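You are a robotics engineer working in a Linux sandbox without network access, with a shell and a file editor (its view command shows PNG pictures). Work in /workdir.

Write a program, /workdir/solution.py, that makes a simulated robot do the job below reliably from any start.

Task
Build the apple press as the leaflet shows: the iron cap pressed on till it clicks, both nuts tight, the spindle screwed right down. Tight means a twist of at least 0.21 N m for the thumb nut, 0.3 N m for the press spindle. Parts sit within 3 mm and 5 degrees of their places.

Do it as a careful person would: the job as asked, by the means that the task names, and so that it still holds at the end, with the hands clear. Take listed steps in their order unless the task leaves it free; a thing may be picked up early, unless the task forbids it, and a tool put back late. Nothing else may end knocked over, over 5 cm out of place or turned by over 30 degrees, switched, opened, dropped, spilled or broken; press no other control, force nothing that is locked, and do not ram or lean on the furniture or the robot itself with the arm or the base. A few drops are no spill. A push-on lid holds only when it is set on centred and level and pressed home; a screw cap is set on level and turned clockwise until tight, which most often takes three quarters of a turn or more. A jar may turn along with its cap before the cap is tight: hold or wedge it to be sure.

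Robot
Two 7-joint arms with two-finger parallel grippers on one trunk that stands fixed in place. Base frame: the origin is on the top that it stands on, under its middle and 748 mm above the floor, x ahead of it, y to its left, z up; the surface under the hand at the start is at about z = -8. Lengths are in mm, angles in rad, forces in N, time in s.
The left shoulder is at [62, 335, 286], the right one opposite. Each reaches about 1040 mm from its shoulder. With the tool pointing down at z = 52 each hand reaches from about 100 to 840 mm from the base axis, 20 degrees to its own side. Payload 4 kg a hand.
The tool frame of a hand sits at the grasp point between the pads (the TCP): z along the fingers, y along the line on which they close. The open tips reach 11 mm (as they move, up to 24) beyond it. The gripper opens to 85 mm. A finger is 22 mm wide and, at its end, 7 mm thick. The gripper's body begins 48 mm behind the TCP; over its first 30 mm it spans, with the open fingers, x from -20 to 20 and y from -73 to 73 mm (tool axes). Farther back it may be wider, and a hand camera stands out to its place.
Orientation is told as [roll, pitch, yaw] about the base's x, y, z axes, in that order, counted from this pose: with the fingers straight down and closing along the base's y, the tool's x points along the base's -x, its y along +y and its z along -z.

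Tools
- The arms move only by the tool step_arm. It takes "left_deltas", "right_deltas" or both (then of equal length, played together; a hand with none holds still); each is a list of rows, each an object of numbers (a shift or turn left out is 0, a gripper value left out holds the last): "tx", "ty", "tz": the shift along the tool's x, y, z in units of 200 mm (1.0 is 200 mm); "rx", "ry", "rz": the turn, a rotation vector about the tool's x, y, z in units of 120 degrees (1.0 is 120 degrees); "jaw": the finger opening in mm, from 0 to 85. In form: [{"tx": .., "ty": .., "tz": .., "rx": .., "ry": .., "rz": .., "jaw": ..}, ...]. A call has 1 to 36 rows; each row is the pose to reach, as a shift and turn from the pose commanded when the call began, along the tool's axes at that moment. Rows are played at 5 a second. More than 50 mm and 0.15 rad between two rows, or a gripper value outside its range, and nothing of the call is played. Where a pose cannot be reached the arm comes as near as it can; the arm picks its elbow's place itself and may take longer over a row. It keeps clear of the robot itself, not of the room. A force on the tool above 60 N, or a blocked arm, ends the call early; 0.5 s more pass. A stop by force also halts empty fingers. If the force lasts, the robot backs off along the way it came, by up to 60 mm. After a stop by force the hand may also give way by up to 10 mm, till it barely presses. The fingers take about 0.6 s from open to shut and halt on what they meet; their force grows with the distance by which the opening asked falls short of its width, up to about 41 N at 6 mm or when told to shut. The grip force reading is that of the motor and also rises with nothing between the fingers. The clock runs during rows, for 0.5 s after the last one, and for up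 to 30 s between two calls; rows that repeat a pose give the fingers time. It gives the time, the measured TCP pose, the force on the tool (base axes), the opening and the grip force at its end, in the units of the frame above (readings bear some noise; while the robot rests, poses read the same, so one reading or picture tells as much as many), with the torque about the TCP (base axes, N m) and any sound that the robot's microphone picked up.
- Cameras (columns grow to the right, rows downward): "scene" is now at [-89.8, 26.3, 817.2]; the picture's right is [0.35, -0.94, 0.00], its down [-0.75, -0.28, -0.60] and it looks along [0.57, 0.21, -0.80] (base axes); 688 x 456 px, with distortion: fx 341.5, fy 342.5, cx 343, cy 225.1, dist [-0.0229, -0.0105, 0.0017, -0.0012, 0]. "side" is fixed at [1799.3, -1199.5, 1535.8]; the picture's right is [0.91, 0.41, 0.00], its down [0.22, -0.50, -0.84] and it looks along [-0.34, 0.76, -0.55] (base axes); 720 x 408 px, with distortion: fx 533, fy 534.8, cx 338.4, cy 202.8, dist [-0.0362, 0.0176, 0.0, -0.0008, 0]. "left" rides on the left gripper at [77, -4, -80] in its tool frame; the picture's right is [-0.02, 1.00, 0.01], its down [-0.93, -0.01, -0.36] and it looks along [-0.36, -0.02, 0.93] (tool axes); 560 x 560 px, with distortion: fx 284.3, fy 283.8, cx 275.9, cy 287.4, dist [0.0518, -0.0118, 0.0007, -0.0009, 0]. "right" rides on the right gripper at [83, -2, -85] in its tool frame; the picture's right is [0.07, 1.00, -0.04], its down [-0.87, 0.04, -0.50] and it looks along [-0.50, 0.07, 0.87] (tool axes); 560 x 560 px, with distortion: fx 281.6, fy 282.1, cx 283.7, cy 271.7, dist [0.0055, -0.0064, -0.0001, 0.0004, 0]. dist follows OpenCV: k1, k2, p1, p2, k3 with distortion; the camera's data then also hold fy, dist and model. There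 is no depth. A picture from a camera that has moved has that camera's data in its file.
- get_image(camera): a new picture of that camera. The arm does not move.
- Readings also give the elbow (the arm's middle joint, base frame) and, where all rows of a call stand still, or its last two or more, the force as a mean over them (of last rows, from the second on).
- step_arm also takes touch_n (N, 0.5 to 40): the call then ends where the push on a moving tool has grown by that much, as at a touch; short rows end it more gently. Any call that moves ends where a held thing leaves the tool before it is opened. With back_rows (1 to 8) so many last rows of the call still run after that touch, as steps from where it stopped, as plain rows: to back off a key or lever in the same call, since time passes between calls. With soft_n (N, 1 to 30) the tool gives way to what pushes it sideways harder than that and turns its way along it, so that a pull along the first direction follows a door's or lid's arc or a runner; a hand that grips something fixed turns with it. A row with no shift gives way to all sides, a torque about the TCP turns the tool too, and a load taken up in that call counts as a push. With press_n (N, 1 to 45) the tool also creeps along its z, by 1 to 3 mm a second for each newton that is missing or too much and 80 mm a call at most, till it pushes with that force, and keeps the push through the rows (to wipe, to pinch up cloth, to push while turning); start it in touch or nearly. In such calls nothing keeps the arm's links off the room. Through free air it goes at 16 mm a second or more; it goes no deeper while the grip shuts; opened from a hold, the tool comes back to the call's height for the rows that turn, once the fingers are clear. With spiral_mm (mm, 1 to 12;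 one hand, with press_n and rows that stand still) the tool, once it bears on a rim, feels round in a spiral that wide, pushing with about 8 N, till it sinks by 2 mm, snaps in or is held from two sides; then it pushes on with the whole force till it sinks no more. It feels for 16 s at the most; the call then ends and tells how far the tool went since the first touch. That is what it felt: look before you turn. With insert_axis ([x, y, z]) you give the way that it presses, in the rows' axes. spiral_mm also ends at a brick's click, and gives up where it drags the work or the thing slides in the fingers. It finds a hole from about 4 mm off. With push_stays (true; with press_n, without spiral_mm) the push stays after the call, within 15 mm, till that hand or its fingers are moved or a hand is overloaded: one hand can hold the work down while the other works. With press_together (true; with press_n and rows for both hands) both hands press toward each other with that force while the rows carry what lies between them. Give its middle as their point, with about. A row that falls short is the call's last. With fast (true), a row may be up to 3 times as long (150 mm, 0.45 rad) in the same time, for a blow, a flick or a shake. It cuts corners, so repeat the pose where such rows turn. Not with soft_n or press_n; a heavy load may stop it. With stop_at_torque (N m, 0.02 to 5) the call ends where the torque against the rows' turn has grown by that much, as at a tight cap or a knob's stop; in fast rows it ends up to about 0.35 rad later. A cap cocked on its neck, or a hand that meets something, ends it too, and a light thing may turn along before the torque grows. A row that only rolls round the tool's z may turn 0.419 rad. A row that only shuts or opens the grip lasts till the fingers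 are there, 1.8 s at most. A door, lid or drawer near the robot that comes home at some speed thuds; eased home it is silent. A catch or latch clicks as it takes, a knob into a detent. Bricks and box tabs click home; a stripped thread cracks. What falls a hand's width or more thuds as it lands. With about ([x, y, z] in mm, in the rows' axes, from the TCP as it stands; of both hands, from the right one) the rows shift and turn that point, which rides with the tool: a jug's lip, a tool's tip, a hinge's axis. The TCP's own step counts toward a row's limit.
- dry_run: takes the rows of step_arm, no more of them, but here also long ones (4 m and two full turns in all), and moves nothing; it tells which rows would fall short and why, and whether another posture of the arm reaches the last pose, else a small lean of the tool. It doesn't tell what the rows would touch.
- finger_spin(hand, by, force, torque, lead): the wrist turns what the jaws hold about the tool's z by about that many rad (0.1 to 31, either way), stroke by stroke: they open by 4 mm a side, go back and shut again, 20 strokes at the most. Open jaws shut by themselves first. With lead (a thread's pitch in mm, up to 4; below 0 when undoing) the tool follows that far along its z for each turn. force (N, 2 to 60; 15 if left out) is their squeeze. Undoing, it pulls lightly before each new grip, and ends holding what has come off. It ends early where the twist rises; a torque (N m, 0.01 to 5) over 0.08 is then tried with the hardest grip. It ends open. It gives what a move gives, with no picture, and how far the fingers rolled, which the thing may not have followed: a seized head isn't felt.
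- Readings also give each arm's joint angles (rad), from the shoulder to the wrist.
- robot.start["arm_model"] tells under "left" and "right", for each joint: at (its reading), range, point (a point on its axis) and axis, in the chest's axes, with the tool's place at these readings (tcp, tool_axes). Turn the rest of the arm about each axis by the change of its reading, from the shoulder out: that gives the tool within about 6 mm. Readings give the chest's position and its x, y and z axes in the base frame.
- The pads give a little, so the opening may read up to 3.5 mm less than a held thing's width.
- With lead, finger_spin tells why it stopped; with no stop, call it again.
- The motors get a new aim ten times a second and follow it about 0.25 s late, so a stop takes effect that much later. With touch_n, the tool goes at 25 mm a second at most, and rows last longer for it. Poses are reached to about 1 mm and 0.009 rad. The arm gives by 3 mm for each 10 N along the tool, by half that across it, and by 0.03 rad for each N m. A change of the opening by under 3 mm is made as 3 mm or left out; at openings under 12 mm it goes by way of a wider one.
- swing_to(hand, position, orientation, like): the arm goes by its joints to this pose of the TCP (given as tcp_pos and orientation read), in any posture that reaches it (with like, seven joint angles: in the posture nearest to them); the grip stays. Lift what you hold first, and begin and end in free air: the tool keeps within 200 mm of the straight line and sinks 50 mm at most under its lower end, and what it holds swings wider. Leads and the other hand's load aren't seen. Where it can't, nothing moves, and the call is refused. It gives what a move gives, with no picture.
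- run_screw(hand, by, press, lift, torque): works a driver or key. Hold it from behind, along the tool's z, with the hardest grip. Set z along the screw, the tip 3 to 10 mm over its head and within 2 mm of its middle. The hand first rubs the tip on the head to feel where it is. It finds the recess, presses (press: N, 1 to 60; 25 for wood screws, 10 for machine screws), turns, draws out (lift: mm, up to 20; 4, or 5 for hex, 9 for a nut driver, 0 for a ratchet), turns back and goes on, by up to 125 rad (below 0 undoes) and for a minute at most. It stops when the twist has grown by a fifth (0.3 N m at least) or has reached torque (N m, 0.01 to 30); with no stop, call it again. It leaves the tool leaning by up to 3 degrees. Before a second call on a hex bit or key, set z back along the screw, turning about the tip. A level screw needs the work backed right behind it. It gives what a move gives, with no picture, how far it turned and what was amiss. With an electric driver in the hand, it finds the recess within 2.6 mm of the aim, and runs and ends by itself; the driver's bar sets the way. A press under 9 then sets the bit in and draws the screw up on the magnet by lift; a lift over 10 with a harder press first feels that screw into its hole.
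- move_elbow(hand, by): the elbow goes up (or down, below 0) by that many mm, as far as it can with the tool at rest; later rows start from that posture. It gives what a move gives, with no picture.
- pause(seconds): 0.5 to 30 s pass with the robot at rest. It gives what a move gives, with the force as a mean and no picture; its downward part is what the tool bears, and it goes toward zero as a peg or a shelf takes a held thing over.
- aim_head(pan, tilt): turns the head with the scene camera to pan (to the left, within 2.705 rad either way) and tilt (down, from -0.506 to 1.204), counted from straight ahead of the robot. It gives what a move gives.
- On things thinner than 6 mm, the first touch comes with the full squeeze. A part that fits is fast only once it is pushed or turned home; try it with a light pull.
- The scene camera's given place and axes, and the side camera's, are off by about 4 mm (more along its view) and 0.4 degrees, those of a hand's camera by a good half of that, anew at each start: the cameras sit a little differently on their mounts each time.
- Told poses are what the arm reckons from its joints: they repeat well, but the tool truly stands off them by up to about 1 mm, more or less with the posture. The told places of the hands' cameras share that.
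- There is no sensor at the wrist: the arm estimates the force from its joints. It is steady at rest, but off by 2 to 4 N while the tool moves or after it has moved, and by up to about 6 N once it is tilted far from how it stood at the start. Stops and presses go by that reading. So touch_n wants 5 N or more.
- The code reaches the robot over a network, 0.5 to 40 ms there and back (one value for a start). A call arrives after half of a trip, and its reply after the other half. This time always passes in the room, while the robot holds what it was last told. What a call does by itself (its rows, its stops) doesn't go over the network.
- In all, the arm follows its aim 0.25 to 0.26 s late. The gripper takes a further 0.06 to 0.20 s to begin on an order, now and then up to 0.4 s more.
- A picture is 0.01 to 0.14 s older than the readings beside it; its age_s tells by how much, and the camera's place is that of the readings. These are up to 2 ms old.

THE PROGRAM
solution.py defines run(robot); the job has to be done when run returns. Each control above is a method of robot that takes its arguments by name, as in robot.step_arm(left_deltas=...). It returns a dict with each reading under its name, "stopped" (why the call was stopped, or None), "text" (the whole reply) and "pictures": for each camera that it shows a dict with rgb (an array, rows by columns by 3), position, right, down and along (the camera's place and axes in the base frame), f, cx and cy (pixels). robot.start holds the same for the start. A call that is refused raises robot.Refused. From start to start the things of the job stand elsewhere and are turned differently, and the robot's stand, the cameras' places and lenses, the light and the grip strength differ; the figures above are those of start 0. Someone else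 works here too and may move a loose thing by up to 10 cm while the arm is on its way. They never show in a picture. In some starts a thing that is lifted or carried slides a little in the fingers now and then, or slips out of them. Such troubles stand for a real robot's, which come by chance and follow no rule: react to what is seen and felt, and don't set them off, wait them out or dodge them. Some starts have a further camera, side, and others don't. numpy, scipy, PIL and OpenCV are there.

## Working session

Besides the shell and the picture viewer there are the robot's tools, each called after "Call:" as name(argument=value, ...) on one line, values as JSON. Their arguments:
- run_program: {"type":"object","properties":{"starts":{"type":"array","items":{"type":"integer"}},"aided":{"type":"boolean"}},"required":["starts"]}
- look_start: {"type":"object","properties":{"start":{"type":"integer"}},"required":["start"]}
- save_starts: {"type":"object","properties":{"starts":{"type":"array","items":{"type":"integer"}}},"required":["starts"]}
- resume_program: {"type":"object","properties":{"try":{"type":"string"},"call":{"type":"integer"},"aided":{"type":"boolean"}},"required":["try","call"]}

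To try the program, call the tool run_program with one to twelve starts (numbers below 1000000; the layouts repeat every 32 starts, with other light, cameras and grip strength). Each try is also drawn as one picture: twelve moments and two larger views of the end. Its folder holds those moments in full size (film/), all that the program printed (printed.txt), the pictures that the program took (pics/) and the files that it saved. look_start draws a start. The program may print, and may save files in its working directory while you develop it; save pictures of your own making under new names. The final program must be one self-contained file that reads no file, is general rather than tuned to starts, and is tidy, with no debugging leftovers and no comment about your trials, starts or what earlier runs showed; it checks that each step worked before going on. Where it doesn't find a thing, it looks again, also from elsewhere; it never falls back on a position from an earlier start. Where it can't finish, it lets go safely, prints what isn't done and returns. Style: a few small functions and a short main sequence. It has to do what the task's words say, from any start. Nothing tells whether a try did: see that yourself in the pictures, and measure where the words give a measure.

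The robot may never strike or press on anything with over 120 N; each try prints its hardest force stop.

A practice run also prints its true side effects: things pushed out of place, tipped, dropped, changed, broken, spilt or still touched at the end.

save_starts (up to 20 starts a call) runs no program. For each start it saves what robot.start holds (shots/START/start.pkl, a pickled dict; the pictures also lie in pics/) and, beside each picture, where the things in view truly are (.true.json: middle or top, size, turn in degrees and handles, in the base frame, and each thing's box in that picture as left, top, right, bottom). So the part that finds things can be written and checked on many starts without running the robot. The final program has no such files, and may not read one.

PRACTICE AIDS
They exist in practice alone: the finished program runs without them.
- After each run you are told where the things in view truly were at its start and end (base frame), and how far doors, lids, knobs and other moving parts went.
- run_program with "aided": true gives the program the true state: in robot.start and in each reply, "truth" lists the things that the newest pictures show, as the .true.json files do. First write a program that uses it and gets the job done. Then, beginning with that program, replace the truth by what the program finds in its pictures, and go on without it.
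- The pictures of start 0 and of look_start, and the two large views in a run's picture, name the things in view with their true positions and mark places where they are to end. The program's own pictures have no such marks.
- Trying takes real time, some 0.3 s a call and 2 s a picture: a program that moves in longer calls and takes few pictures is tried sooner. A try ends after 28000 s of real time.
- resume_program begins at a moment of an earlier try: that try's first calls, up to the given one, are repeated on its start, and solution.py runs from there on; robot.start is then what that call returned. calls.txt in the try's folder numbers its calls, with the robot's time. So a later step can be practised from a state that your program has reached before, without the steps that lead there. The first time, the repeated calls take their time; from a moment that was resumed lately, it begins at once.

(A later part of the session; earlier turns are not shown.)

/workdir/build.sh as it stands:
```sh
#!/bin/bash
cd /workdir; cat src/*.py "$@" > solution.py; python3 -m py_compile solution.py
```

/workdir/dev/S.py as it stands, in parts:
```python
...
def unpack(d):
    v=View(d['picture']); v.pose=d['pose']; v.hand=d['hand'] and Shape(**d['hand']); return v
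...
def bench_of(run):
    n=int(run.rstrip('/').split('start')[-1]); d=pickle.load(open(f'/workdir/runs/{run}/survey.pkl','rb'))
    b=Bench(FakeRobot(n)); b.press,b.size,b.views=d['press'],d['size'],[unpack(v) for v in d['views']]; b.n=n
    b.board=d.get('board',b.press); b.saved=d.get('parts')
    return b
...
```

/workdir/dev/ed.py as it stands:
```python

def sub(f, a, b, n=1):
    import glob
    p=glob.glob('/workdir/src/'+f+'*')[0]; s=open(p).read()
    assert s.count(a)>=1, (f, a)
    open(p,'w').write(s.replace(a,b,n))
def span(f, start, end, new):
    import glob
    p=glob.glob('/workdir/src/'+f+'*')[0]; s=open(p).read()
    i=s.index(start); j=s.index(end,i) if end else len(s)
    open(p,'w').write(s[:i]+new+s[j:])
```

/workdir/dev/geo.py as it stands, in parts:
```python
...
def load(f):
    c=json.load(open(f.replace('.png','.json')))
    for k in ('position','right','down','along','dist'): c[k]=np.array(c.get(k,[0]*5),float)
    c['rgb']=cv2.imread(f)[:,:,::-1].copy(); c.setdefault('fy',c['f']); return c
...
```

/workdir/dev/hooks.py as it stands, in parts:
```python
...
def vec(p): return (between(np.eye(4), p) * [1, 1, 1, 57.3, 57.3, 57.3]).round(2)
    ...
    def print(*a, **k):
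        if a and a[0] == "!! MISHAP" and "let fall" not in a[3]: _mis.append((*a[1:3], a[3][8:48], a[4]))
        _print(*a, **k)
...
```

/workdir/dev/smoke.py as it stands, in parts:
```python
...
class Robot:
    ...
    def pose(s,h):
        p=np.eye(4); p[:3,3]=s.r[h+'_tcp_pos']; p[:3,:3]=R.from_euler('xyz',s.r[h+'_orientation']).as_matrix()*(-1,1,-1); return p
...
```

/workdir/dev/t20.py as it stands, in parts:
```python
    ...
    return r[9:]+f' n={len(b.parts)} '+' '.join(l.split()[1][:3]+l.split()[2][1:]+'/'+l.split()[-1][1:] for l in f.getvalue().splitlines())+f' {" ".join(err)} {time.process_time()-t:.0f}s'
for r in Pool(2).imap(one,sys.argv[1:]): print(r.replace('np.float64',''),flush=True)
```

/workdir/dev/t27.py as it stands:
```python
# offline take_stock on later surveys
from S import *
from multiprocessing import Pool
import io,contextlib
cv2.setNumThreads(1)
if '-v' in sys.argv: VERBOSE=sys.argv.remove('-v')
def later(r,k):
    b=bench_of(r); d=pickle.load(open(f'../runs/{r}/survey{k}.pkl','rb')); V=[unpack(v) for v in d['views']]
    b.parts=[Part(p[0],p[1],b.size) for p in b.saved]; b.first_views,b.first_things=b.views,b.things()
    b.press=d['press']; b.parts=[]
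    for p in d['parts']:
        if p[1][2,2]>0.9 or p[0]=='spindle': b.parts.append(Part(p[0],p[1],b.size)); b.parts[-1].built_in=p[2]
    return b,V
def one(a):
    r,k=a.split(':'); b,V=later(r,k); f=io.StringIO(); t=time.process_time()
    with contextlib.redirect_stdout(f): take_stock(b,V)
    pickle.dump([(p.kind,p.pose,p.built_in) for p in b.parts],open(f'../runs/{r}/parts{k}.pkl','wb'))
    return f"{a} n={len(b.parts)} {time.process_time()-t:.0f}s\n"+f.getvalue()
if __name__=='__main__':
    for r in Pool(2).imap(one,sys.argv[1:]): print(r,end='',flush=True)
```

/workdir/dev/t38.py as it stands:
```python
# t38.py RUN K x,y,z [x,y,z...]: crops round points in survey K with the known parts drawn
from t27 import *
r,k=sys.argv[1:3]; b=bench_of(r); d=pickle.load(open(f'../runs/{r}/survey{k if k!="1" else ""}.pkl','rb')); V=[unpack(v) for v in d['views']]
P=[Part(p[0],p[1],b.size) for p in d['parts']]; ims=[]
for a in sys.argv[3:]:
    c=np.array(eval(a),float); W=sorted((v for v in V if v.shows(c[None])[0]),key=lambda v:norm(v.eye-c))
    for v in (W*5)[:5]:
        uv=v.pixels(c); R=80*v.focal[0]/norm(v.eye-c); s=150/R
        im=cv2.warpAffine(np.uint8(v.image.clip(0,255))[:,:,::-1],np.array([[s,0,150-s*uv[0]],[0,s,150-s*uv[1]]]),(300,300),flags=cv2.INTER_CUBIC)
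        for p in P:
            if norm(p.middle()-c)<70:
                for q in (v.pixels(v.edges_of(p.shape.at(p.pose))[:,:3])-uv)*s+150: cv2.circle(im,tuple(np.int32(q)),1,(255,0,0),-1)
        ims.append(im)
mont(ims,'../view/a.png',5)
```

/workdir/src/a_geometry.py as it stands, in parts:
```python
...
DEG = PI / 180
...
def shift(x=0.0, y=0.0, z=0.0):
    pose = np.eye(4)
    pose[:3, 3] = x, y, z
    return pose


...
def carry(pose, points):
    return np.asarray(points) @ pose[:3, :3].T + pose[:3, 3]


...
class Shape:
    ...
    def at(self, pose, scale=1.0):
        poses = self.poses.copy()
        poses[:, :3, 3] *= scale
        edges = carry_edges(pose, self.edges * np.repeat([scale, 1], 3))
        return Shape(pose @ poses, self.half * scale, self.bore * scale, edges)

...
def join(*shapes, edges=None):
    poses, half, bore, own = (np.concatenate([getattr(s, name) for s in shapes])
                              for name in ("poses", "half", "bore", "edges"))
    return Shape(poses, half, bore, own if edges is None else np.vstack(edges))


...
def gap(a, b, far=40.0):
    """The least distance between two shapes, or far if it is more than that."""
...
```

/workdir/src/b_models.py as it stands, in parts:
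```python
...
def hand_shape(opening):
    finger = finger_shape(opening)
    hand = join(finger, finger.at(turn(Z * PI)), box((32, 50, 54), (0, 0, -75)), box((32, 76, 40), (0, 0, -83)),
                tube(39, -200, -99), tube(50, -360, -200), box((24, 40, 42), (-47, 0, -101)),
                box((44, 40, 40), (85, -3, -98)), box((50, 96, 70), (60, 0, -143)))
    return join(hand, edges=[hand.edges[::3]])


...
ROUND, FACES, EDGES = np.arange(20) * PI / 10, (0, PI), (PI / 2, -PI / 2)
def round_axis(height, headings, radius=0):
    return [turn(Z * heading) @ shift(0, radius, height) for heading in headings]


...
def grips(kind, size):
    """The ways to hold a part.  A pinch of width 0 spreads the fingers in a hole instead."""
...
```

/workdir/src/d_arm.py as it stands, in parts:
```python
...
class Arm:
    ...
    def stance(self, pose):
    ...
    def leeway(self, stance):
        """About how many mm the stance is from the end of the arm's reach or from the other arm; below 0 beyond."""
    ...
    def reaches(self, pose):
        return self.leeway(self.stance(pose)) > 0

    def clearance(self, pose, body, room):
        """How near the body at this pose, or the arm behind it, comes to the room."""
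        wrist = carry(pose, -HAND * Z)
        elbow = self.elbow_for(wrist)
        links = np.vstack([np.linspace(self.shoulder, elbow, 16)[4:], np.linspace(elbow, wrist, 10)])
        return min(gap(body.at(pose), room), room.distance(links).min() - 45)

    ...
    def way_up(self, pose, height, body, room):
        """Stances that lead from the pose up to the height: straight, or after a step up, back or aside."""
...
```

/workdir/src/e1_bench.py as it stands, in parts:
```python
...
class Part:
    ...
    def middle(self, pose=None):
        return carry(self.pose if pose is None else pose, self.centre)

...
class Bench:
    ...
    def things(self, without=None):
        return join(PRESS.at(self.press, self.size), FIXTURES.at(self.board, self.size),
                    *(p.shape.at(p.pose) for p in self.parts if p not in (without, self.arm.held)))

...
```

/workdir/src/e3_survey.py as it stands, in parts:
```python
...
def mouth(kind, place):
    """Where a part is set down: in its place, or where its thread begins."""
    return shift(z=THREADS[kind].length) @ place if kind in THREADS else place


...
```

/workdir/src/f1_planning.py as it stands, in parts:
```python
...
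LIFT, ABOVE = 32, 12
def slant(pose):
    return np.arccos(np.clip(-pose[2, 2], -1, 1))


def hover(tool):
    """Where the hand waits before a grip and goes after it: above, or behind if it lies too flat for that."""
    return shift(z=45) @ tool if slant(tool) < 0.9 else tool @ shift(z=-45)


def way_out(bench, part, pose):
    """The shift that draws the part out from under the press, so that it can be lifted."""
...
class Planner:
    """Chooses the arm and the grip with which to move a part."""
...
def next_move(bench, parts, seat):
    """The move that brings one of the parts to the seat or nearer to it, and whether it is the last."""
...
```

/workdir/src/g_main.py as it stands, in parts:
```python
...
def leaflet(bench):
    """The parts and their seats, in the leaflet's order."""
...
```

```bash
cd /workdir/dev; cat > t50.py <<'EOF'
# t50.py RUN K STEP: plan from the parts as saved in survey K
from t27 import *
def state(r,k):
    b=bench_of(r); d=pickle.load(open(f'../runs/{r}/survey{k}.pkl','rb')); V=[unpack(v) for v in d['views']]
    b.parts=[Part(p[0],p[1],b.size) for p in b.saved]; b.first_views,b.first_things=b.views,b.things()
    b.press=d['press']; b.board=d['board']; b.parts=[]
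    for p in d['parts']: b.parts.append(Part(p[0],p[1],b.size)); b.parts[-1].built_in=p[2]
    return b,V
def plan(b,step,n=5):
    kind,seat=leaflet(b)[int(step)]; out=[]
    ps=[p for p in b.parts if p.kind==kind and not p.built_in]
    ps.sort(key=lambda p:p.pose[2,2]); p=ps[0]; out.append(f'{p.middle().round()} {p.pose[2,:3]}')
    for _ in range(n):
        t=time.process_time()
        try: m,last=next_move(b,[p],seat._replace(pose=mouth(kind,seat.pose)))
        except Failed as e: out.append(f'FAIL({time.process_time()-t:.0f}s)'); break
        s0,s1=round(slant(m.part.pose@m.grip.pose)/DEG),round(slant(m.seat.pose@m.grip.pose)/DEG)
        out.append(f'{kind[:2]}{m.arm.side[0].upper()}{s0}/{s1}w{m.grip.width:.0f}c{m.grip.cost:.1f}'+('' if last else f'>{m.seat.pose[2,:3].round()}{m.seat.pose[:3,3].round()}')+f'({time.process_time()-t:.0f}s)')
        b.arm=m.arm; p.pose=m.seat.pose
        if last: break
    return ' '.join(out)
def one(a):
    r,k,step=a.split(':'); b,V=state(r,k); return a+' '+plan(b,step)
if __name__=='__main__':
    for r in Pool(2).imap(one,sys.argv[1:]): print(r,flush=True)
EOF
time python3 t50.py 029_start117:5:17 029_start117:6:17 029_start116:5:17; python3 t38.py 029_start116 5 552,134,8
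```

```text
029_start117:5:17 [628. 253.  18.] [ 0. -0. -1.] nuR30/60w29c4.9>[-1. -0.  0.][493.  -7.  25.](58s) nuR19/85w29c1.0(6s)
029_start117:6:17 [490.  -2.  18.] [ 0. -0. -1.] nuR30/60w29c4.9>[ 0. -1.  0.][493.  -7.  25.](61s) nuR19/85w29c1.0(6s)
029_start116:5:17 [552. 134.   8.] [0. 0. 1.] FAIL(111s)
real	2m56.638s
user	4m3.553s
sys	0m1.040s
```

View /workdir/view/a.png

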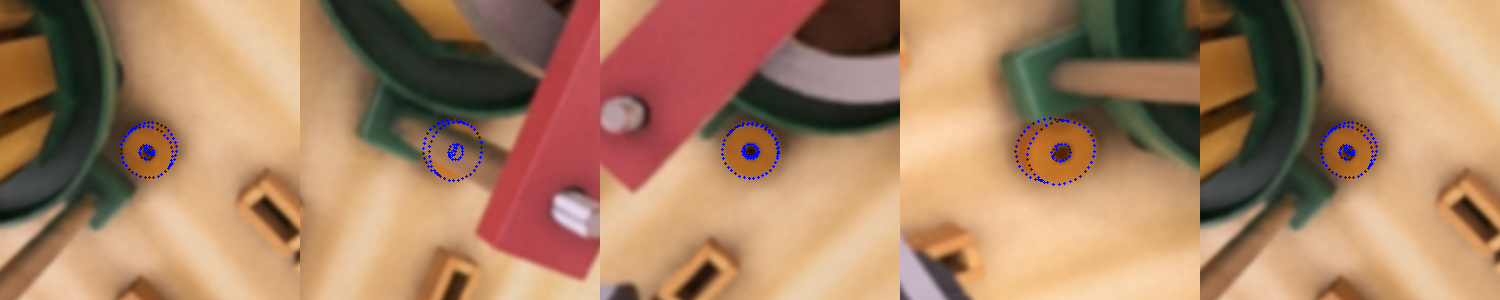

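```bash
cd /workdir/dev; cat > t51.py <<'EOF'
# t51.py RUN:K:kind: why grips fail at the start pose
from t50 import *
from collections import Counter
def one(a):
    r,k,kind=a.split(':'); b,V=state(r,k); out=[a]
    for p in [p for p in b.parts if p.kind==kind and not p.built_in and (kind!='stave' or p.pose[2,2]<0.97)]:
        P=Planner(b,p); C=Counter(); good=[]
        out.append(f'at {p.middle().round()} press frame {carry(inv(b.press),p.middle()).round()} up {p.pose[2,:3]} press {vec(b.press)} out {way_out(b,p,p.pose)}')
        for g in grips(kind,b.size):
            tool=p.pose@g.pose
            if slant(tool)>1.6: continue
            hand=hand_shape(g.width).at(tool)
            if gap(join(hand,hand_shape(g.free).at(tool)),P.ground,3)<0.4: C['ground']+=1; continue
            c=gap(hand_shape(g.free).at(tool),P.things)
            if c<=0:
                C['hand']+=1
                if gap(hand_shape(g.width+7).at(tool),P.things)>0: C['narrow ok']+=1
                continue
            for arm in b.arms:
                lw=min(arm.leeway(arm.stance(q)) for q in (tool,hover(tool),shift(z=45)@tool))
                if lw<=0: C['reach'+arm.side[0]]+=1; continue
                if arm.clearance(tool,hand_shape(g.free),P.things)<=0: C['links']+=1; continue
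                room=join(P.things,P.ground); lifted=shift(*way_out(b,p,p.pose)[:2],LIFT)@tool
                empty,loaded=hand_shape(g.free),join(hand_shape(g.width),p.shape.at(inv(g.pose)))
                why='ok'
                if len(good)<25:
                  for nm,q,body in (('hover',hover(tool),empty),('lifted',lifted,loaded)):
                    if not arm.reaches(q): why=nm+' reach'; break
                    if arm.clearance(q,body,room)<=-2: why=nm+' clear'; break
                    if not arm.way_up(q,330,body,room): why=nm+' way'; break
                C[why]+=1
                if why=='ok': good.append((arm.side[0],round(slant(tool)/DEG),round(g.width),round(g.cost,1),round(c,1)))
        out.append(str(dict(C))); out.append(str(good[:25]).replace('np.float64',''))
    return '\n'.join(out)
if __name__=='__main__':
    for r in Pool(2).imap(one,sys.argv[1:]): print(r,flush=True)
EOF
python3 -c "
from ed import *
sub('b_','(round_axis(7, ROUND), 29, 0, 2)','(round_axis(6.3, ROUND), 29, 0, 2)')"
grep -h "survey\|cannot be gr\|LET FALL" ../runs/029_start119/printed.txt | cut -c1-110 | head -30;  grep -h "survey\|cannot be gr\|LET FALL" ../runs/029_start122/printed.txt | cut -c1-110 | head -12; time python3 t51.py 029_start116:5:nut
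```

```text
   [survey1]
!! LET FALL ring 198.8 [ 97. 141. 235.]
   [survey2]
!! LET FALL hoop 654.8 [  3. 173. 263.]
   [survey3]
!! MISHAP 12 2 Failed('the hoop cannot be gripped where it lies') 758.5 []
   [survey4]
!! MISHAP 12 3 Failed('the hoop cannot be gripped where it lies') 884.5 []
   [survey5]
   [survey6]
!! MISHAP 12 5 Failed('the hoop cannot be gripped where it lies') 1103.0 []
!! LET FALL beam 1224.2 [ 141. -361.  256.]
   [survey7]
!! MISHAP 15 2 Failed('the beam cannot be gripped where it lies') 1329.8 []
   [survey8]
!! MISHAP 15 3 Failed('the beam cannot be gripped where it lies') 1440.2 []
   [survey9]
!! MISHAP 15 4 Failed('the beam cannot be gripped where it lies') 1525.3 []
   [survey10]
!! MISHAP 15 5 Failed('the beam cannot be gripped where it lies') 1596.1 []
Not done: beam, nut, spindle (the beam cannot be gripped where it lies).
SUMMARY [(12, 2, 'the hoop cannot be gripped where it lies', 758.5), (12, 3, 'the hoop cannot be gripped where
   [survey1]
!! LET FALL ring 209.4 [109.  88. 186.]
   [survey2]
!! LET FALL stave 374.3 [-40. -71. 300.]
   [survey3]
!! LET FALL stave 538.6 [-27. -58. 351.]
   [survey4]
!! LET FALL stave 798.9 [ 16.  51. 350.]
   [survey5]
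!! MISHAP 7 2 Failed('the stave cannot be gripped where it lies') 953.1 []
   [survey6]
!! MISHAP 7 3 Failed('the stave cannot be gripped where it lies') 1108.7 []
029_start116:5:nut
at [552. 134.   8.] press frame [ 35. -94.   6.] up [0. 0. 1.] press [518.57 228.87   1.87   0.     0.    -0.57] out [ 0. -0.  0.]
{'ground': 3340, 'hand': 597, 'reachl': 3, 'reachr': 3, 'narrow ok': 1}
[]
real	0m12.120s
user	0m11.653s
sys	0m0.362s
```

```bash
cd /workdir; ./build.sh dev/hooks.py
```

```text
(no output)
```

Call:
run_program(starts=[72,73,74,75,76,77,78,79,80,81,82,83])

```text
start 72: the program ran to its end; ended at 1718 s after 1041 calls; force stops 0; side effects: none; picture: runs/030_start72/film.png
truly, at the start (base frame, mm): oak stave middle [615.0, -122.0, 60.0], turned -83.0 degrees; oak stave middle [599.0, -86.0, 60.0], turned -94.0 degrees; oak stave middle [603.0, -41.0, 60.0], turned -99.0 degrees; oak stave middle [588.0, 4.0, 60.0], turned -84.0 degrees; oak stave middle [610.0, 48.0, 60.0], turned -94.0 degrees; oak stave middle [511.0, -120.0, 60.0], turned -92.0 degrees; oak stave middle [497.0, -78.0, 60.0], turned -94.0 degrees; oak stave middle [501.0, -33.0, 60.0], turned 88.0 degrees; oak stave middle [488.0, 16.0, 60.0], turned -93.0 degrees; oak stave middle [508.0, 56.0, 60.0], turned -99.0 degrees; drain ring middle [715.0, 511.0, 9.0], turned -83.0 degrees; spout sieve middle [708.0, 321.0, 26.0], turned -104.0 degrees; basket hoop middle [464.0, 457.0, 13.0], turned 125.0 degrees; wooden plunger middle [529.0, 608.0, 61.0], turned 81.0 degrees; cross beam middle [692.0, -73.0, 15.0], turned -107.0 degrees; iron cap middle [695.0, 593.0, 12.0], turned -143.0 degrees
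truly, at the end (base frame, mm): oak stave middle [611.0, 214.0, 87.0], turned 85.0 degrees; oak stave middle [604.0, 246.0, 87.0], turned -59.0 degrees; oak stave middle [579.0, 267.0, 87.0], turned -23.0 degrees; oak stave middle [547.0, 270.0, 87.0], turned 13.0 degrees; oak stave middle [519.0, 253.0, 87.0], turned -131.0 degrees; oak stave middle [599.0, 184.0, 87.0], turned 49.0 degrees; oak stave middle [571.0, 168.0, 87.0], turned -167.0 degrees; oak stave middle [539.0, 171.0, 87.0], turned -23.0 degrees; oak stave middle [514.0, 192.0, 87.0], turned -59.0 degrees; oak stave middle [507.0, 223.0, 87.0], turned 85.0 degrees; drain ring middle [559.0, 217.0, 36.0], turned 96.0 degrees; spout sieve middle [645.0, 212.0, 53.0], turned 86.0 degrees; basket hoop middle [559.0, 218.0, 138.0], turned 72.0 degrees; wooden plunger middle [560.0, 219.0, 97.0], turned -117.0 degrees; cross beam middle [558.0, 219.0, 184.0], turned -95.0 degrees; iron cap middle [560.0, 219.0, 152.0], turned 162.0 degrees
                                                                                                                                                                                                                                                                                                                                                                                                                                                                                                                                                                                                                                                                                                                                                                                                                                                                                                                                                                                                                                                                                                                                                                                                                                                                                                                                                                                                                                    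                                                                                                                                                                                                                                                                                                                                                                                                                                                                                                                                                                                                                                                                                                                                                                                                                                                                                                                                                                                                                                           
SUMMARY [(3, 1, "the stave does not go into its place')", 359.6)] [(863.8, 'heard: snap')] cpu 253 real 4152 MB 269

start 73: the program ran to its end; ended at 1920 s after 1076 calls; force stops 0; side effects: none; picture: runs/030_start73/film.png
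truly, at the start (base frame, mm): oak stave middle [579.0, -145.0, 67.0], turned -95.0 degrees; oak stave middle [583.0, -100.0, 67.0], turned -95.0 degrees; oak stave middle [559.0, -52.0, 67.0], turned -78.0 degrees; oak stave middle [573.0, 0.0, 67.0], turned -104.0 degrees; oak stave middle [595.0, 35.0, 67.0], turned -95.0 degrees; oak stave middle [477.0, -136.0, 67.0], turned -95.0 degrees; oak stave middle [457.0, -87.0, 67.0], turned 82.0 degrees; oak stave middle [485.0, -46.0, 67.0], turned 82.0 degrees; oak stave middle [507.0, 18.0, 67.0], turned -93.0 degrees; oak stave middle [471.0, 30.0, 67.0], turned 78.0 degrees; drain ring middle [733.0, 495.0, 15.0], turned -101.0 degrees; spout sieve middle [695.0, 317.0, 32.0], turned -102.0 degrees; basket hoop middle [607.0, 403.0, 18.0], turned 124.0 degrees; wooden plunger middle [504.0, 648.0, 62.0], turned 151.0 degrees; cross beam middle [656.0, -98.0, 21.0], turned 71.0 degrees; iron cap middle [721.0, 393.0, 17.0], turned 98.0 degrees
truly, at the end (base frame, mm): oak stave middle [600.0, 203.0, 94.0], turned -95.0 degrees; oak stave middle [593.0, 235.0, 94.0], turned -59.0 degrees; oak stave middle [526.0, 159.0, 94.0], turned 157.0 degrees; oak stave middle [535.0, 259.0, 94.0], turned 13.0 degrees; oak stave middle [494.0, 213.0, 94.0], turned 85.0 degrees; oak stave middle [587.0, 172.0, 94.0], turned 49.0 degrees; oak stave middle [559.0, 155.0, 94.0], turned 13.0 degrees; oak stave middle [568.0, 256.0, 94.0], turned 156.0 degrees; oak stave middle [502.0, 180.0, 94.0], turned -59.0 degrees; oak stave middle [508.0, 243.0, 94.0], turned 49.0 degrees; drain ring middle [548.0, 207.0, 42.0], turned -101.0 degrees; spout sieve middle [634.0, 199.0, 59.0], turned -95.0 degrees; basket hoop middle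 [547.0, 207.0, 145.0], turned 120.0 degrees; wooden plunger middle [548.0, 207.0, 104.0], turned -156.0 degrees; cross beam middle [547.0, 208.0, 192.0], turned 85.0 degrees; iron cap middle [548.0, 207.0, 159.0], turned 134.0 degrees
                                                                                                                                                                                                                                                                                                                                                                                                                                                                                                                                                                                                                                                                                                                                                                                                                                                                                                                                                                                                                                                                                                                                                                                                                                                                                                                                                                                                                                                                                                                                                                                                                                                                                                                                                                                                                                                                                                                                                                                                                                                                                                                                                                                                                               
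SUMMARY [(16, 1, "the nut slipped out of the fingers')", 636.1), (16, 2, "the nut slipped out of the fingers')", 791.5), (17, 1, "the nut is not where it seemed to be')", 1259.2)] [(575.9, 'heard: snap'), (636.1, 'stopped in row 4 (left hand): the held thing left '), (791.5, 'stopped in row 6 (left hand): the held thing left ')] cpu 469 real 3967 MB 318

start 74: the program ran to its end; ended at 1445 s after 858 calls; force stops 0; side effects: none; picture: runs/030_start74/film.png
truly, at the start (base frame, mm): oak stave middle [538.0, -121.0, 64.0], turned -91.0 degrees; oak stave middle [556.0, -80.0, 64.0], turned -92.0 degrees; oak stave middle [557.0, -35.0, 64.0], turned -92.0 degrees; oak stave middle [558.0, 11.0, 64.0], turned -89.0 degrees; oak stave middle [577.0, 73.0, 64.0], turned -79.0 degrees; oak stave middle [450.0, -123.0, 64.0], turned -92.0 degrees; oak stave middle [451.0, -77.0, 64.0], turned -91.0 degrees; oak stave middle [453.0, -32.0, 64.0], turned -92.0 degrees; oak stave middle [454.0, 14.0, 64.0], turned -92.0 degrees; oak stave middle [455.0, 60.0, 64.0], turned 92.0 degrees; drain ring middle [613.0, 442.0, 11.0], turned 58.0 degrees; spout sieve middle [676.0, 312.0, 29.0], turned -97.0 degrees; basket hoop middle [397.0, 448.0, 15.0], turned 4.0 degrees; wooden plunger middle [358.0, 594.0, 62.0], turned 115.0 degrees; cross beam middle [659.0, -124.0, 18.0], turned -145.0 degrees; iron cap middle [696.0, 438.0, 14.0], turned 35.0 degrees
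truly, at the end (base frame, mm): oak stave middle [542.0, 195.0, 92.0], turned 52.0 degrees; oak stave middle [544.0, 258.0, 92.0], turned -56.0 degrees; oak stave middle [518.0, 279.0, 92.0], turned 160.0 degrees; oak stave middle [485.0, 279.0, 92.0], turned -164.0 degrees; oak stave middle [447.0, 230.0, 92.0], turned 88.0 degrees; oak stave middle [553.0, 226.0, 92.0], turned -92.0 degrees; oak stave middle [515.0, 176.0, 92.0], turned 16.0 degrees; oak stave middle [481.0, 177.0, 92.0], turned -20.0 degrees; oak stave middle [455.0, 198.0, 92.0], turned -55.0 degrees; oak stave middle [457.0, 261.0, 92.0], turned -128.0 degrees; drain ring middle [499.0, 229.0, 39.0], turned -121.0 degrees; spout sieve middle [588.0, 225.0, 56.0], turned 88.0 degrees; basket hoop middle [500.0, 228.0, 143.0], turned -66.0 degrees; wooden plunger middle [501.0, 227.0, 102.0], turned 172.0 degrees; cross beam middle [500.0, 228.0, 191.0], turned -92.0 degrees; iron cap middle [501.0, 227.0, 157.0], turned 143.0 degrees
                                                                                                                                                                                                                                                                                                                                                                                                                                                                                                                                                                                                                                                                                                                                                                                                                                                                                                                                                                                                                                                                                                                                                                                                                                                                                                                                                                                                                                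                                                                                                                                                                                                                                                                                                                                                                                                                                                                                                                                                                                                                                                                                                                                                                                                                                                                                                                                                                                                                                                                                                      
SUMMARY [] [(617.5, 'heard: snap')] cpu 244 real 3484 MB 240

start 75: the program ran to its end; ended at 1558 s after 945 calls; force stops 0; side effects: none; picture: runs/030_start75/film.png
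truly, at the start (base frame, mm): oak stave middle [758.0, -209.0, 67.0], turned -47.0 degrees; oak stave middle [717.0, -200.0, 67.0], turned -54.0 degrees; oak stave middle [698.0, -143.0, 67.0], turned -47.0 degrees; oak stave middle [668.0, -111.0, 67.0], turned -47.0 degrees; oak stave middle [617.0, -83.0, 67.0], turned -45.0 degrees; oak stave middle [683.0, -277.0, 67.0], turned -43.0 degrees; oak stave middle [653.0, -245.0, 67.0], turned -45.0 degrees; oak stave middle [623.0, -212.0, 67.0], turned -47.0 degrees; oak stave middle [572.0, -193.0, 67.0], turned -37.0 degrees; oak stave middle [563.0, -146.0, 67.0], turned -47.0 degrees; drain ring middle [421.0, 233.0, 16.0], turned 67.0 degrees; spout sieve middle [499.0, 177.0, 33.0], turned -32.0 degrees; basket hoop middle [312.0, 127.0, 20.0], turned 20.0 degrees; wooden plunger middle [142.0, 257.0, 63.0], turned 50.0 degrees; cross beam middle [755.0, -64.0, 22.0], turned -39.0 degrees; iron cap middle [326.0, 382.0, 19.0], turned 67.0 degrees
truly, at the end (base frame, mm): oak stave middle [518.0, 36.0, 94.0], turned 133.0 degrees; oak stave middle [490.0, 53.0, 94.0], turned 168.0 degrees; oak stave middle [458.0, 49.0, 94.0], turned 25.0 degrees; oak stave middle [434.0, 27.0, 94.0], turned -120.0 degrees; oak stave middle [442.0, -34.0, 94.0], turned 132.0 degrees; oak stave middle [531.0, 7.0, 94.0], turned -84.0 degrees; oak stave middle [525.0, -25.0, 94.0], turned 60.0 degrees; oak stave middle [501.0, -46.0, 94.0], turned -155.0 degrees; oak stave middle [469.0, -50.0, 94.0], turned -12.0 degrees; oak stave middle [428.0, -5.0, 94.0], turned -84.0 degrees; drain ring middle [482.0, 1.0, 43.0], turned 68.0 degrees; spout sieve middle [543.0, 58.0, 60.0], turned 133.0 degrees; basket hoop middle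 [479.0, 1.0, 144.0], turned 96.0 degrees; wooden plunger middle [479.0, 2.0, 103.0], turned 18.0 degrees; cross beam middle [479.0, 1.0, 190.0], turned -48.0 degrees; iron cap middle [479.0, 2.0, 158.0], turned 103.0 degrees
                                                                                                                                                                                                                                                                                                                                                                                                                                                                                                                                                                                                                                                                                                                                                                                                                                                                                                                                                                                                                                                                                                                                                                                                                                                                                                                                                                                                                                                                                                                                                                                                                                                                                                                                                                                                                                                                                                                                                                                                                                                                                                                                                                                                                                                              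                                                                                                                                                               
SUMMARY [(13, 1, "no loose plunger is to be seen')", 481.1), (17, 1, "the nut is no longer where it was')", 935.4)] [(635.1, 'heard: snap')] cpu 392 real 3761 MB 321

start 76: the program ran to its end; ended at 1349 s after 809 calls; force stops 0; side effects: none; picture: runs/030_start76/film.png
truly, at the start (base frame, mm): oak stave middle [537.0, -189.0, 63.0], turned -96.0 degrees; oak stave middle [541.0, -145.0, 63.0], turned -96.0 degrees; oak stave middle [525.0, -88.0, 63.0], turned -112.0 degrees; oak stave middle [551.0, -57.0, 63.0], turned -96.0 degrees; oak stave middle [555.0, -13.0, 63.0], turned 84.0 degrees; oak stave middle [458.0, -160.0, 63.0], turned -79.0 degrees; oak stave middle [423.0, -141.0, 63.0], turned -102.0 degrees; oak stave middle [425.0, -96.0, 63.0], turned -95.0 degrees; oak stave middle [450.0, -46.0, 63.0], turned 80.0 degrees; oak stave middle [455.0, -2.0, 63.0], turned -96.0 degrees; drain ring middle [688.0, 371.0, 12.0], turned 112.0 degrees; spout sieve middle [689.0, 235.0, 28.0], turned -100.0 degrees; basket hoop middle [372.0, 387.0, 11.0], turned 116.0 degrees; wooden plunger middle [418.0, 572.0, 60.0], turned 167.0 degrees; cross beam middle [598.0, -263.0, 6.0], turned 172.0 degrees; iron cap middle [718.0, 509.0, 14.0], turned -26.0 degrees
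truly, at the end (base frame, mm): oak stave middle [562.0, 151.0, 89.0], turned 83.0 degrees; oak stave middle [521.0, 106.0, 89.0], turned -169.0 degrees; oak stave middle [489.0, 110.0, 89.0], turned 156.0 degrees; oak stave middle [500.0, 207.0, 89.0], turned -168.0 degrees; oak stave middle [472.0, 192.0, 89.0], turned 48.0 degrees; oak stave middle [549.0, 122.0, 89.0], turned 48.0 degrees; oak stave middle [555.0, 182.0, 89.0], turned 120.0 degrees; oak stave middle [532.0, 204.0, 89.0], turned -24.0 degrees; oak stave middle [465.0, 131.0, 89.0], turned 120.0 degrees; oak stave middle [459.0, 162.0, 89.0], turned 84.0 degrees; drain ring middle [511.0, 156.0, 39.0], turned 166.0 degrees; spout sieve middle [595.0, 148.0, 55.0], turned -96.0 degrees; basket hoop middle [511.0, 157.0, 139.0], turned -11.0 degrees; wooden plunger middle [511.0, 156.0, 99.0], turned 150.0 degrees; cross beam middle [511.0, 157.0, 185.0], turned -96.0 degrees; iron cap middle [511.0, 156.0, 153.0], turned 154.0 degrees
                                                                                                                                                                                                                                                                                                                                                                                                                                                                                                                                                                                                                                                                                                                                                                                                                                                                                                                                                                                                                                                                                                                                                                                                                                                                                                                                                                                                                                  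                                                                                                                                                                                                                                                                                                                                                                                                                                                                                                                                                                                                                                                                                                                                                                                                                                                                                                                                                                                                                                                                                                    
SUMMARY [] [(616.4, 'heard: snap')] cpu 239 real 3408 MB 239

start 77: the program ran to its end; ended at 1424 s after 870 calls; force stops 0; side effects: none; picture: runs/030_start77/film.png
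truly, at the start (base frame, mm): oak stave middle [277.0, -197.0, 62.0], turned -148.0 degrees; oak stave middle [321.0, -188.0, 62.0], turned 40.0 degrees; oak stave middle [353.0, -158.0, 62.0], turned 43.0 degrees; oak stave middle [385.0, -128.0, 62.0], turned -137.0 degrees; oak stave middle [410.0, -83.0, 62.0], turned -136.0 degrees; oak stave middle [204.0, -133.0, 62.0], turned -150.0 degrees; oak stave middle [252.0, -115.0, 62.0], turned -137.0 degrees; oak stave middle [284.0, -85.0, 62.0], turned -134.0 degrees; oak stave middle [303.0, -31.0, 62.0], turned -119.0 degrees; oak stave middle [348.0, -25.0, 62.0], turned 46.0 degrees; drain ring middle [704.0, 135.0, 11.0], turned 7.0 degrees; spout sieve middle [683.0, 45.0, 28.0], turned -146.0 degrees; basket hoop middle [607.0, 216.0, 15.0], turned -118.0 degrees; wooden plunger middle [658.0, 431.0, 58.0], turned 145.0 degrees; cross beam middle [336.0, -259.0, 18.0], turned 44.0 degrees; iron cap middle [853.0, 211.0, 14.0], turned 169.0 degrees
truly, at the end (base frame, mm): oak stave middle [499.0, 7.0, 89.0], turned 6.0 degrees; oak stave middle [544.0, 48.0, 89.0], turned -101.0 degrees; oak stave middle [540.0, 80.0, 89.0], turned -65.0 degrees; oak stave middle [518.0, 103.0, 89.0], turned 151.0 degrees; oak stave middle [458.0, 96.0, 89.0], turned 42.0 degrees; oak stave middle [528.0, 21.0, 89.0], turned -137.0 degrees; oak stave middle [468.0, 14.0, 89.0], turned 151.0 degrees; oak stave middle [446.0, 37.0, 89.0], turned 115.0 degrees; oak stave middle [443.0, 68.0, 89.0], turned 79.0 degrees; oak stave middle [487.0, 110.0, 89.0], turned 6.0 degrees; drain ring middle [494.0, 58.0, 38.0], turned 7.0 degrees; spout sieve middle [550.0, -3.0, 55.0], turned 43.0 degrees; basket hoop middle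 [494.0, 59.0, 138.0], turned 115.0 degrees; wooden plunger middle [494.0, 59.0, 98.0], turned 56.0 degrees; cross beam middle [494.0, 59.0, 183.0], turned 42.0 degrees; iron cap middle [494.0, 59.0, 152.0], turned -117.0 degrees
                                                                                                                                                                                                                                                                                                                                                                                                                                                                                                                                                                                                                                                                                                                                                                                                                                                                                                                                                                                                                                                                                                                                                                                                                                                                                                                                                                                                                                                                                                                                                                                                                                                                                                                                                                                                                                                                                                                                                                                                                                                                                                                                                                                                                                                          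                                                                                                                                                                                                                                                                            
SUMMARY [] [(649.2, 'heard: snap')] cpu 240 real 3519 MB 241

start 78: the program ran to its end; ended at 1754 s after 1043 calls; force stops 0; side effects: none; picture: runs/030_start78/film.png
truly, at the start (base frame, mm): oak stave middle [574.0, -36.0, 58.0], turned -88.0 degrees; oak stave middle [566.0, 22.0, 58.0], turned -81.0 degrees; oak stave middle [592.0, 59.0, 58.0], turned 94.0 degrees; oak stave middle [588.0, 101.0, 58.0], turned -85.0 degrees; oak stave middle [584.0, 144.0, 58.0], turned -85.0 degrees; oak stave middle [502.0, -35.0, 58.0], turned -85.0 degrees; oak stave middle [518.0, 19.0, 58.0], turned -96.0 degrees; oak stave middle [494.0, 50.0, 58.0], turned -85.0 degrees; oak stave middle [491.0, 93.0, 58.0], turned -85.0 degrees; oak stave middle [504.0, 145.0, 58.0], turned -80.0 degrees; drain ring middle [589.0, 514.0, 8.0], turned 102.0 degrees; spout sieve middle [622.0, 417.0, 25.0], turned -75.0 degrees; basket hoop middle [448.0, 502.0, 12.0], turned -78.0 degrees; wooden plunger middle [380.0, 692.0, 54.0], turned -18.0 degrees; cross beam middle [655.0, 46.0, 15.0], turned -96.0 degrees; iron cap middle [655.0, 617.0, 11.0], turned -37.0 degrees
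truly, at the end (base frame, mm): oak stave middle [561.0, 301.0, 84.0], turned -85.0 degrees; oak stave middle [549.0, 330.0, 84.0], turned 131.0 degrees; oak stave middle [522.0, 346.0, 84.0], turned -13.0 degrees; oak stave middle [491.0, 343.0, 84.0], turned -157.0 degrees; oak stave middle [468.0, 323.0, 84.0], turned 59.0 degrees; oak stave middle [554.0, 271.0, 84.0], turned -121.0 degrees; oak stave middle [499.0, 248.0, 84.0], turned -13.0 degrees; oak stave middle [472.0, 264.0, 84.0], turned -49.0 degrees; oak stave middle [461.0, 292.0, 84.0], turned -85.0 degrees; drain ring middle [511.0, 296.0, 35.0], turned 157.0 degrees; basket hoop middle [511.0, 297.0, 132.0], turned -103.0 degrees; wooden plunger middle [512.0, 297.0, 93.0], turned -97.0 degrees; cross beam middle [511.0, 297.0, 176.0], turned -85.0 degrees; iron cap middle [512.0, 297.0, 145.0], turned 34.0 degrees; thumb nut middle [518.0, 208.0, 186.0], turned 42.0 degrees; thumb nut middle [503.0, 386.0, 186.0], turned -157.0 degrees
                                                                                                                                                                                                                                                                                                                                                                                                                                                                                                                                                                                                                                                                                                                                                                                                                                                                                                                                                                                                                                                                                                                                                                                                                                                                                                                                                                                                                               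                                                                                                                                                                                                                                                                                                                                                                                                                                                                                                                                                                                                                                                                                                                                                                                               
SUMMARY [(12, 1, "the hoop does not go into its place')", 614.9), (15, 1, "the beam slipped out of the fingers')", 812.0), (17, 1, "the nut slipped out of the fingers')", 1155.0)] [(796.5, 'heard: snap'), (812.0, 'stopped in row 6 (left hand): the held thing left '), (1155.0, 'stopped in row 7 (left hand): the held thing left ')] cpu 283 real 3986 MB 282

start 79: the program ran to its end; ended at 1405 s after 835 calls; force stops 0; side effects: none; picture: runs/030_start79/film.png
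truly, at the start (base frame, mm): oak stave middle [579.0, -179.0, 66.0], turned -75.0 degrees; oak stave middle [599.0, -122.0, 66.0], turned -89.0 degrees; oak stave middle [598.0, -76.0, 66.0], turned 89.0 degrees; oak stave middle [615.0, -23.0, 66.0], turned -81.0 degrees; oak stave middle [596.0, 16.0, 66.0], turned -89.0 degrees; oak stave middle [495.0, -170.0, 66.0], turned 95.0 degrees; oak stave middle [494.0, -124.0, 66.0], turned -89.0 degrees; oak stave middle [493.0, -78.0, 66.0], turned -89.0 degrees; oak stave middle [492.0, -32.0, 66.0], turned -88.0 degrees; oak stave middle [491.0, 14.0, 66.0], turned -89.0 degrees; drain ring middle [631.0, 381.0, 13.0], turned -33.0 degrees; spout sieve middle [700.0, 289.0, 31.0], turned -78.0 degrees; basket hoop middle [406.0, 524.0, 17.0], turned 144.0 degrees; wooden plunger middle [654.0, 582.0, 67.0], turned -86.0 degrees; cross beam middle [689.0, -131.0, 20.0], turned 72.0 degrees; iron cap middle [636.0, 488.0, 16.0], turned -90.0 degrees
truly, at the end (base frame, mm): oak stave middle [583.0, 187.0, 94.0], turned -89.0 degrees; oak stave middle [571.0, 218.0, 94.0], turned 128.0 degrees; oak stave middle [544.0, 237.0, 94.0], turned 163.0 degrees; oak stave middle [511.0, 237.0, 94.0], turned -161.0 degrees; oak stave middle [484.0, 216.0, 94.0], turned 54.0 degrees; oak stave middle [573.0, 154.0, 94.0], turned 54.0 degrees; oak stave middle [546.0, 134.0, 94.0], turned 19.0 degrees; oak stave middle [513.0, 134.0, 94.0], turned -17.0 degrees; oak stave middle [485.0, 153.0, 94.0], turned -53.0 degrees; oak stave middle [474.0, 184.0, 94.0], turned 91.0 degrees; drain ring middle [530.0, 187.0, 41.0], turned -51.0 degrees; spout sieve middle [617.0, 186.0, 59.0], turned 91.0 degrees; basket hoop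 middle [529.0, 185.0, 146.0], turned 127.0 degrees; wooden plunger middle [529.0, 185.0, 104.0], turned 22.0 degrees; cross beam middle [528.0, 185.0, 194.0], turned 91.0 degrees; iron cap middle [529.0, 185.0, 160.0], turned 17.0 degrees
                                                                                                                                                                                                                                                                                                                                                                                                                                                                                                                                                                                                                                                                                                                                                                                                                                                                                                                                                                                                                                                                                                                                                                                                                                                                                                                                                                                                                                                                                                                                                                                                                                                                                                                                                                                                                                                                                                                                                                                                                                                                                                                                                                                                                                                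                                                                                                                                                                                                                                                                                      
SUMMARY [] [(592.0, 'heard: snap')] cpu 248 real 3415 MB 240

start 80: the program ran to its end; ended at 1897 s after 1173 calls; force stops 0; side effects: none; picture: runs/030_start80/film.png
truly, at the start (base frame, mm): oak stave middle [554.0, -227.0, 60.0], turned -92.0 degrees; oak stave middle [537.0, -186.0, 60.0], turned -97.0 degrees; oak stave middle [532.0, -140.0, 60.0], turned -95.0 degrees; oak stave middle [534.0, -94.0, 60.0], turned -97.0 degrees; oak stave middle [539.0, -46.0, 60.0], turned -101.0 degrees; oak stave middle [455.0, -224.0, 60.0], turned -92.0 degrees; oak stave middle [429.0, -182.0, 60.0], turned -73.0 degrees; oak stave middle [458.0, -137.0, 60.0], turned -92.0 degrees; oak stave middle [440.0, -92.0, 60.0], turned -75.0 degrees; oak stave middle [436.0, -47.0, 60.0], turned -80.0 degrees; drain ring middle [666.0, 488.0, 8.0], turned 147.0 degrees; spout sieve middle [633.0, 201.0, 27.0], turned -101.0 degrees; basket hoop middle [417.0, 277.0, 14.0], turned 52.0 degrees; wooden plunger middle [364.0, 472.0, 57.0], turned 2.0 degrees; cross beam middle [653.0, -132.0, 16.0], turned 89.0 degrees; iron cap middle [696.0, 284.0, 13.0], turned -161.0 degrees
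truly, at the end (base frame, mm): oak stave middle [554.0, 107.0, 86.0], turned -92.0 degrees; oak stave middle [516.0, 60.0, 86.0], turned 16.0 degrees; oak stave middle [485.0, 61.0, 86.0], turned -21.0 degrees; oak stave middle [460.0, 80.0, 86.0], turned -56.0 degrees; oak stave middle [452.0, 110.0, 86.0], turned 87.0 degrees; oak stave middle [543.0, 77.0, 86.0], turned -128.0 degrees; oak stave middle [545.0, 137.0, 86.0], turned -56.0 degrees; oak stave middle [520.0, 156.0, 86.0], turned -21.0 degrees; oak stave middle [488.0, 157.0, 86.0], turned 16.0 degrees; oak stave middle [463.0, 140.0, 86.0], turned -128.0 degrees; drain ring middle [504.0, 107.0, 37.0], turned -103.0 degrees; spout sieve middle [585.0, 106.0, 53.0], turned -92.0 degrees; basket hoop middle [502.0, 109.0, 135.0], turned 35.0 degrees; wooden plunger middle [504.0, 108.0, 96.0], turned 57.0 degrees; cross beam middle [503.0, 108.0, 180.0], turned -92.0 degrees; iron cap middle [504.0, 108.0, 148.0], turned -35.0 degrees
                                                                                                                                                                                                                                                                                                                                                                                                                                                                                                                                                                                                                                                                                                                                                                                                                                                                                                                                                                                                                                                                                                                                                                                                                                                                                                                                                                                                                                      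                                                                                                                                                                                                                                                                                                                                                                                                                                                                                                                                                                                                                                                                                                                                                                                                                                                                                                                                                                           
SUMMARY [(11, 1, "the stave does not go into its place')", 592.4), (18, 1, "the spindle does not go into its place')", 1531.1)] [(813.0, 'heard: snap')] cpu 269 real 4351 MB 274

start 81: the program ran to its end; ended at 1302 s after 807 calls; force stops 0; side effects: none; picture: runs/030_start81/film.png
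truly, at the start (base frame, mm): oak stave middle [534.0, -165.0, 66.0], turned -89.0 degrees; oak stave middle [514.0, -119.0, 66.0], turned 92.0 degrees; oak stave middle [532.0, -73.0, 66.0], turned -89.0 degrees; oak stave middle [513.0, -22.0, 66.0], turned 103.0 degrees; oak stave middle [548.0, 23.0, 66.0], turned -85.0 degrees; oak stave middle [429.0, -166.0, 66.0], turned -89.0 degrees; oak stave middle [429.0, -121.0, 66.0], turned -89.0 degrees; oak stave middle [428.0, -75.0, 66.0], turned -89.0 degrees; oak stave middle [405.0, -9.0, 66.0], turned 116.0 degrees; oak stave middle [427.0, 16.0, 66.0], turned -89.0 degrees; drain ring middle [668.0, 387.0, 13.0], turned 0.0 degrees; spout sieve middle [595.0, 311.0, 31.0], turned -82.0 degrees; basket hoop middle [402.0, 419.0, 17.0], turned 54.0 degrees; wooden plunger middle [405.0, 570.0, 67.0], turned 44.0 degrees; cross beam middle [616.0, -95.0, 20.0], turned -72.0 degrees; iron cap middle [577.0, 480.0, 16.0], turned -46.0 degrees
truly, at the end (base frame, mm): oak stave middle [517.0, 187.0, 94.0], turned 91.0 degrees; oak stave middle [481.0, 135.0, 94.0], turned 19.0 degrees; oak stave middle [480.0, 238.0, 94.0], turned 163.0 degrees; oak stave middle [447.0, 237.0, 94.0], turned -161.0 degrees; oak stave middle [421.0, 218.0, 94.0], turned 55.0 degrees; oak stave middle [507.0, 155.0, 94.0], turned 55.0 degrees; oak stave middle [507.0, 219.0, 94.0], turned -53.0 degrees; oak stave middle [448.0, 135.0, 94.0], turned -17.0 degrees; oak stave middle [421.0, 155.0, 94.0], turned 126.0 degrees; oak stave middle [410.0, 186.0, 94.0], turned -89.0 degrees; drain ring middle [465.0, 187.0, 41.0], turned 108.0 degrees; spout sieve middle [552.0, 188.0, 59.0], turned 90.0 degrees; basket hoop middle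 [464.0, 186.0, 145.0], turned 71.0 degrees; wooden plunger middle [465.0, 186.0, 104.0], turned 44.0 degrees; cross beam middle [464.0, 186.0, 193.0], turned -90.0 degrees; iron cap middle [465.0, 186.0, 159.0], turned -27.0 degrees
                                                                                                                                                                                                                                                                                                                                                                                                                                                                                                                                                                                                                                                                                                                                                                                                                                                                                                                                                                                                                                                                                                                                                                                                                                                                                                                                                                                                                                                                                                                                                                                                                                                                                                                                                                                                                                                                                                                                                                                                                                                                                                                                                                                                                                                      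                                                                                                                                                                                                                                                                                
SUMMARY [] [(591.0, 'heard: snap')] cpu 248 real 3309 MB 241

start 82: the program ran to its end; ended at 1522 s after 1059 calls; force stops 0; side effects: none; picture: runs/030_start82/film.png
truly, at the start (base frame, mm): oak stave middle [754.0, -215.0, 58.0], turned -48.0 degrees; oak stave middle [710.0, -192.0, 58.0], turned -39.0 degrees; oak stave middle [678.0, -158.0, 58.0], turned 144.0 degrees; oak stave middle [668.0, -120.0, 58.0], turned 134.0 degrees; oak stave middle [632.0, -106.0, 58.0], turned -46.0 degrees; oak stave middle [694.0, -267.0, 58.0], turned -58.0 degrees; oak stave middle [653.0, -249.0, 58.0], turned -48.0 degrees; oak stave middle [625.0, -217.0, 58.0], turned 135.0 degrees; oak stave middle [571.0, -195.0, 58.0], turned -44.0 degrees; oak stave middle [567.0, -154.0, 58.0], turned -48.0 degrees; drain ring middle [448.0, 202.0, 9.0], turned 90.0 degrees; spout sieve middle [511.0, 154.0, 25.0], turned -45.0 degrees; basket hoop middle [325.0, 86.0, 12.0], turned -61.0 degrees; wooden plunger middle [229.0, 216.0, 59.0], turned -130.0 degrees; cross beam middle [746.0, -118.0, 15.0], turned 144.0 degrees; iron cap middle [393.0, 370.0, 11.0], turned -119.0 degrees
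truly, at the end (base frame, mm): oak stave middle [525.0, 21.0, 84.0], turned 132.0 degrees; oak stave middle [531.0, -38.0, 84.0], turned 60.0 degrees; oak stave middle [509.0, -58.0, 84.0], turned 24.0 degrees; oak stave middle [444.0, 12.0, 84.0], turned 60.0 degrees; oak stave middle [438.0, -18.0, 84.0], turned 96.0 degrees; oak stave middle [538.0, -7.0, 84.0], turned -84.0 degrees; oak stave middle [498.0, 37.0, 84.0], turned 168.0 degrees; oak stave middle [468.0, 33.0, 84.0], turned 24.0 degrees; oak stave middle [478.0, -61.0, 84.0], turned 168.0 degrees; oak stave middle [452.0, -44.0, 84.0], turned 132.0 degrees; drain ring middle [487.0, -11.0, 35.0], turned 0.0 degrees; spout sieve middle [548.0, 42.0, 51.0], turned 132.0 degrees; basket hoop middle [487.0, -13.0, 132.0], turned 24.0 degrees; wooden plunger middle [489.0, -13.0, 93.0], turned -148.0 degrees; cross beam middle [489.0, -13.0, 176.0], turned 132.0 degrees; iron cap middle [489.0, -13.0, 145.0], turned -120.0 degrees
                                                                                                                                                                                                                                                                                                                                                                                                                                                                                                                                                                                                                                                                                                                                                                                                                                                                                                                                                                                                                                                                                                                                                                                                                                                                                                                                                                                                                                            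                                                                                                                                                                                                                                                                                                                                                                                                                                                                                                                                                                                                                                                                                                                                                                                                                                                                                                                                                                                                                                                                                          
SUMMARY [] [(599.5, 'heard: snap')] cpu 245 real 3939 MB 241

start 83: the program ran to its end; ended at 1570 s after 909 calls; force stops 0; side effects: none; picture: runs/030_start83/film.png
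truly, at the start (base frame, mm): oak stave middle [752.0, -259.0, 60.0], turned -51.0 degrees; oak stave middle [700.0, -236.0, 60.0], turned -54.0 degrees; oak stave middle [695.0, -188.0, 60.0], turned -51.0 degrees; oak stave middle [667.0, -152.0, 60.0], turned -51.0 degrees; oak stave middle [626.0, -132.0, 60.0], turned -42.0 degrees; oak stave middle [670.0, -325.0, 60.0], turned -51.0 degrees; oak stave middle [642.0, -289.0, 60.0], turned -51.0 degrees; oak stave middle [622.0, -232.0, 60.0], turned -36.0 degrees; oak stave middle [585.0, -217.0, 60.0], turned 133.0 degrees; oak stave middle [556.0, -181.0, 60.0], turned -51.0 degrees; drain ring middle [504.0, 247.0, 7.0], turned -110.0 degrees; spout sieve middle [519.0, 147.0, 24.0], turned -53.0 degrees; basket hoop middle [231.0, 37.0, 8.0], turned 100.0 degrees; wooden plunger middle [217.0, 215.0, 61.0], turned -114.0 degrees; cross beam middle [721.0, -112.0, 13.0], turned -25.0 degrees; iron cap middle [374.0, 313.0, 10.0], turned 40.0 degrees
truly, at the end (base frame, mm): oak stave middle [524.0, 10.0, 87.0], turned 129.0 degrees; oak stave middle [526.0, -54.0, 87.0], turned 57.0 degrees; oak stave middle [463.0, 27.0, 87.0], turned 20.0 degrees; oak stave middle [437.0, 6.0, 87.0], turned 56.0 degrees; oak stave middle [428.0, -26.0, 87.0], turned 92.0 degrees; oak stave middle [535.0, -22.0, 87.0], turned -88.0 degrees; oak stave middle [496.0, 28.0, 87.0], turned 164.0 degrees; oak stave middle [500.0, -74.0, 87.0], turned 20.0 degrees; oak stave middle [467.0, -75.0, 87.0], turned 164.0 degrees; oak stave middle [440.0, -57.0, 87.0], turned 127.0 degrees; drain ring middle [482.0, -24.0, 35.0], turned -111.0 degrees; spout sieve middle [551.0, 31.0, 52.0], turned -52.0 degrees; basket hoop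 middle [481.0, -23.0, 139.0], turned -84.0 degrees; wooden plunger middle [483.0, -23.0, 97.0], turned -40.0 degrees; cross beam middle [482.0, -24.0, 186.0], turned -52.0 degrees; iron cap middle [483.0, -23.0, 153.0], turned -136.0 degrees
                                                                                                                                                                                                                                                                                                                                                                                                                                                                                                                                                                                                                                                                                                                                                                                                                                                                                                                                                                                                                                                                                                                                                                                                                                                                                                                                                                                                                                                                                                                                                                                                                                                                                                                                                                                                                                                                                                                                                                                                                                                                                                                                                                                                                                             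                                                                                                   
SUMMARY [(13, 1, "the plunger slipped out of the fingers')", 540.0), (18, 1, 'the spindle does not show in the fingers', 1218.6)] [(540.0, 'stopped in row 4 (right hand): the held thing left'), (678.8, 'heard: snap')] cpu 351 real 3744 MB 322
```

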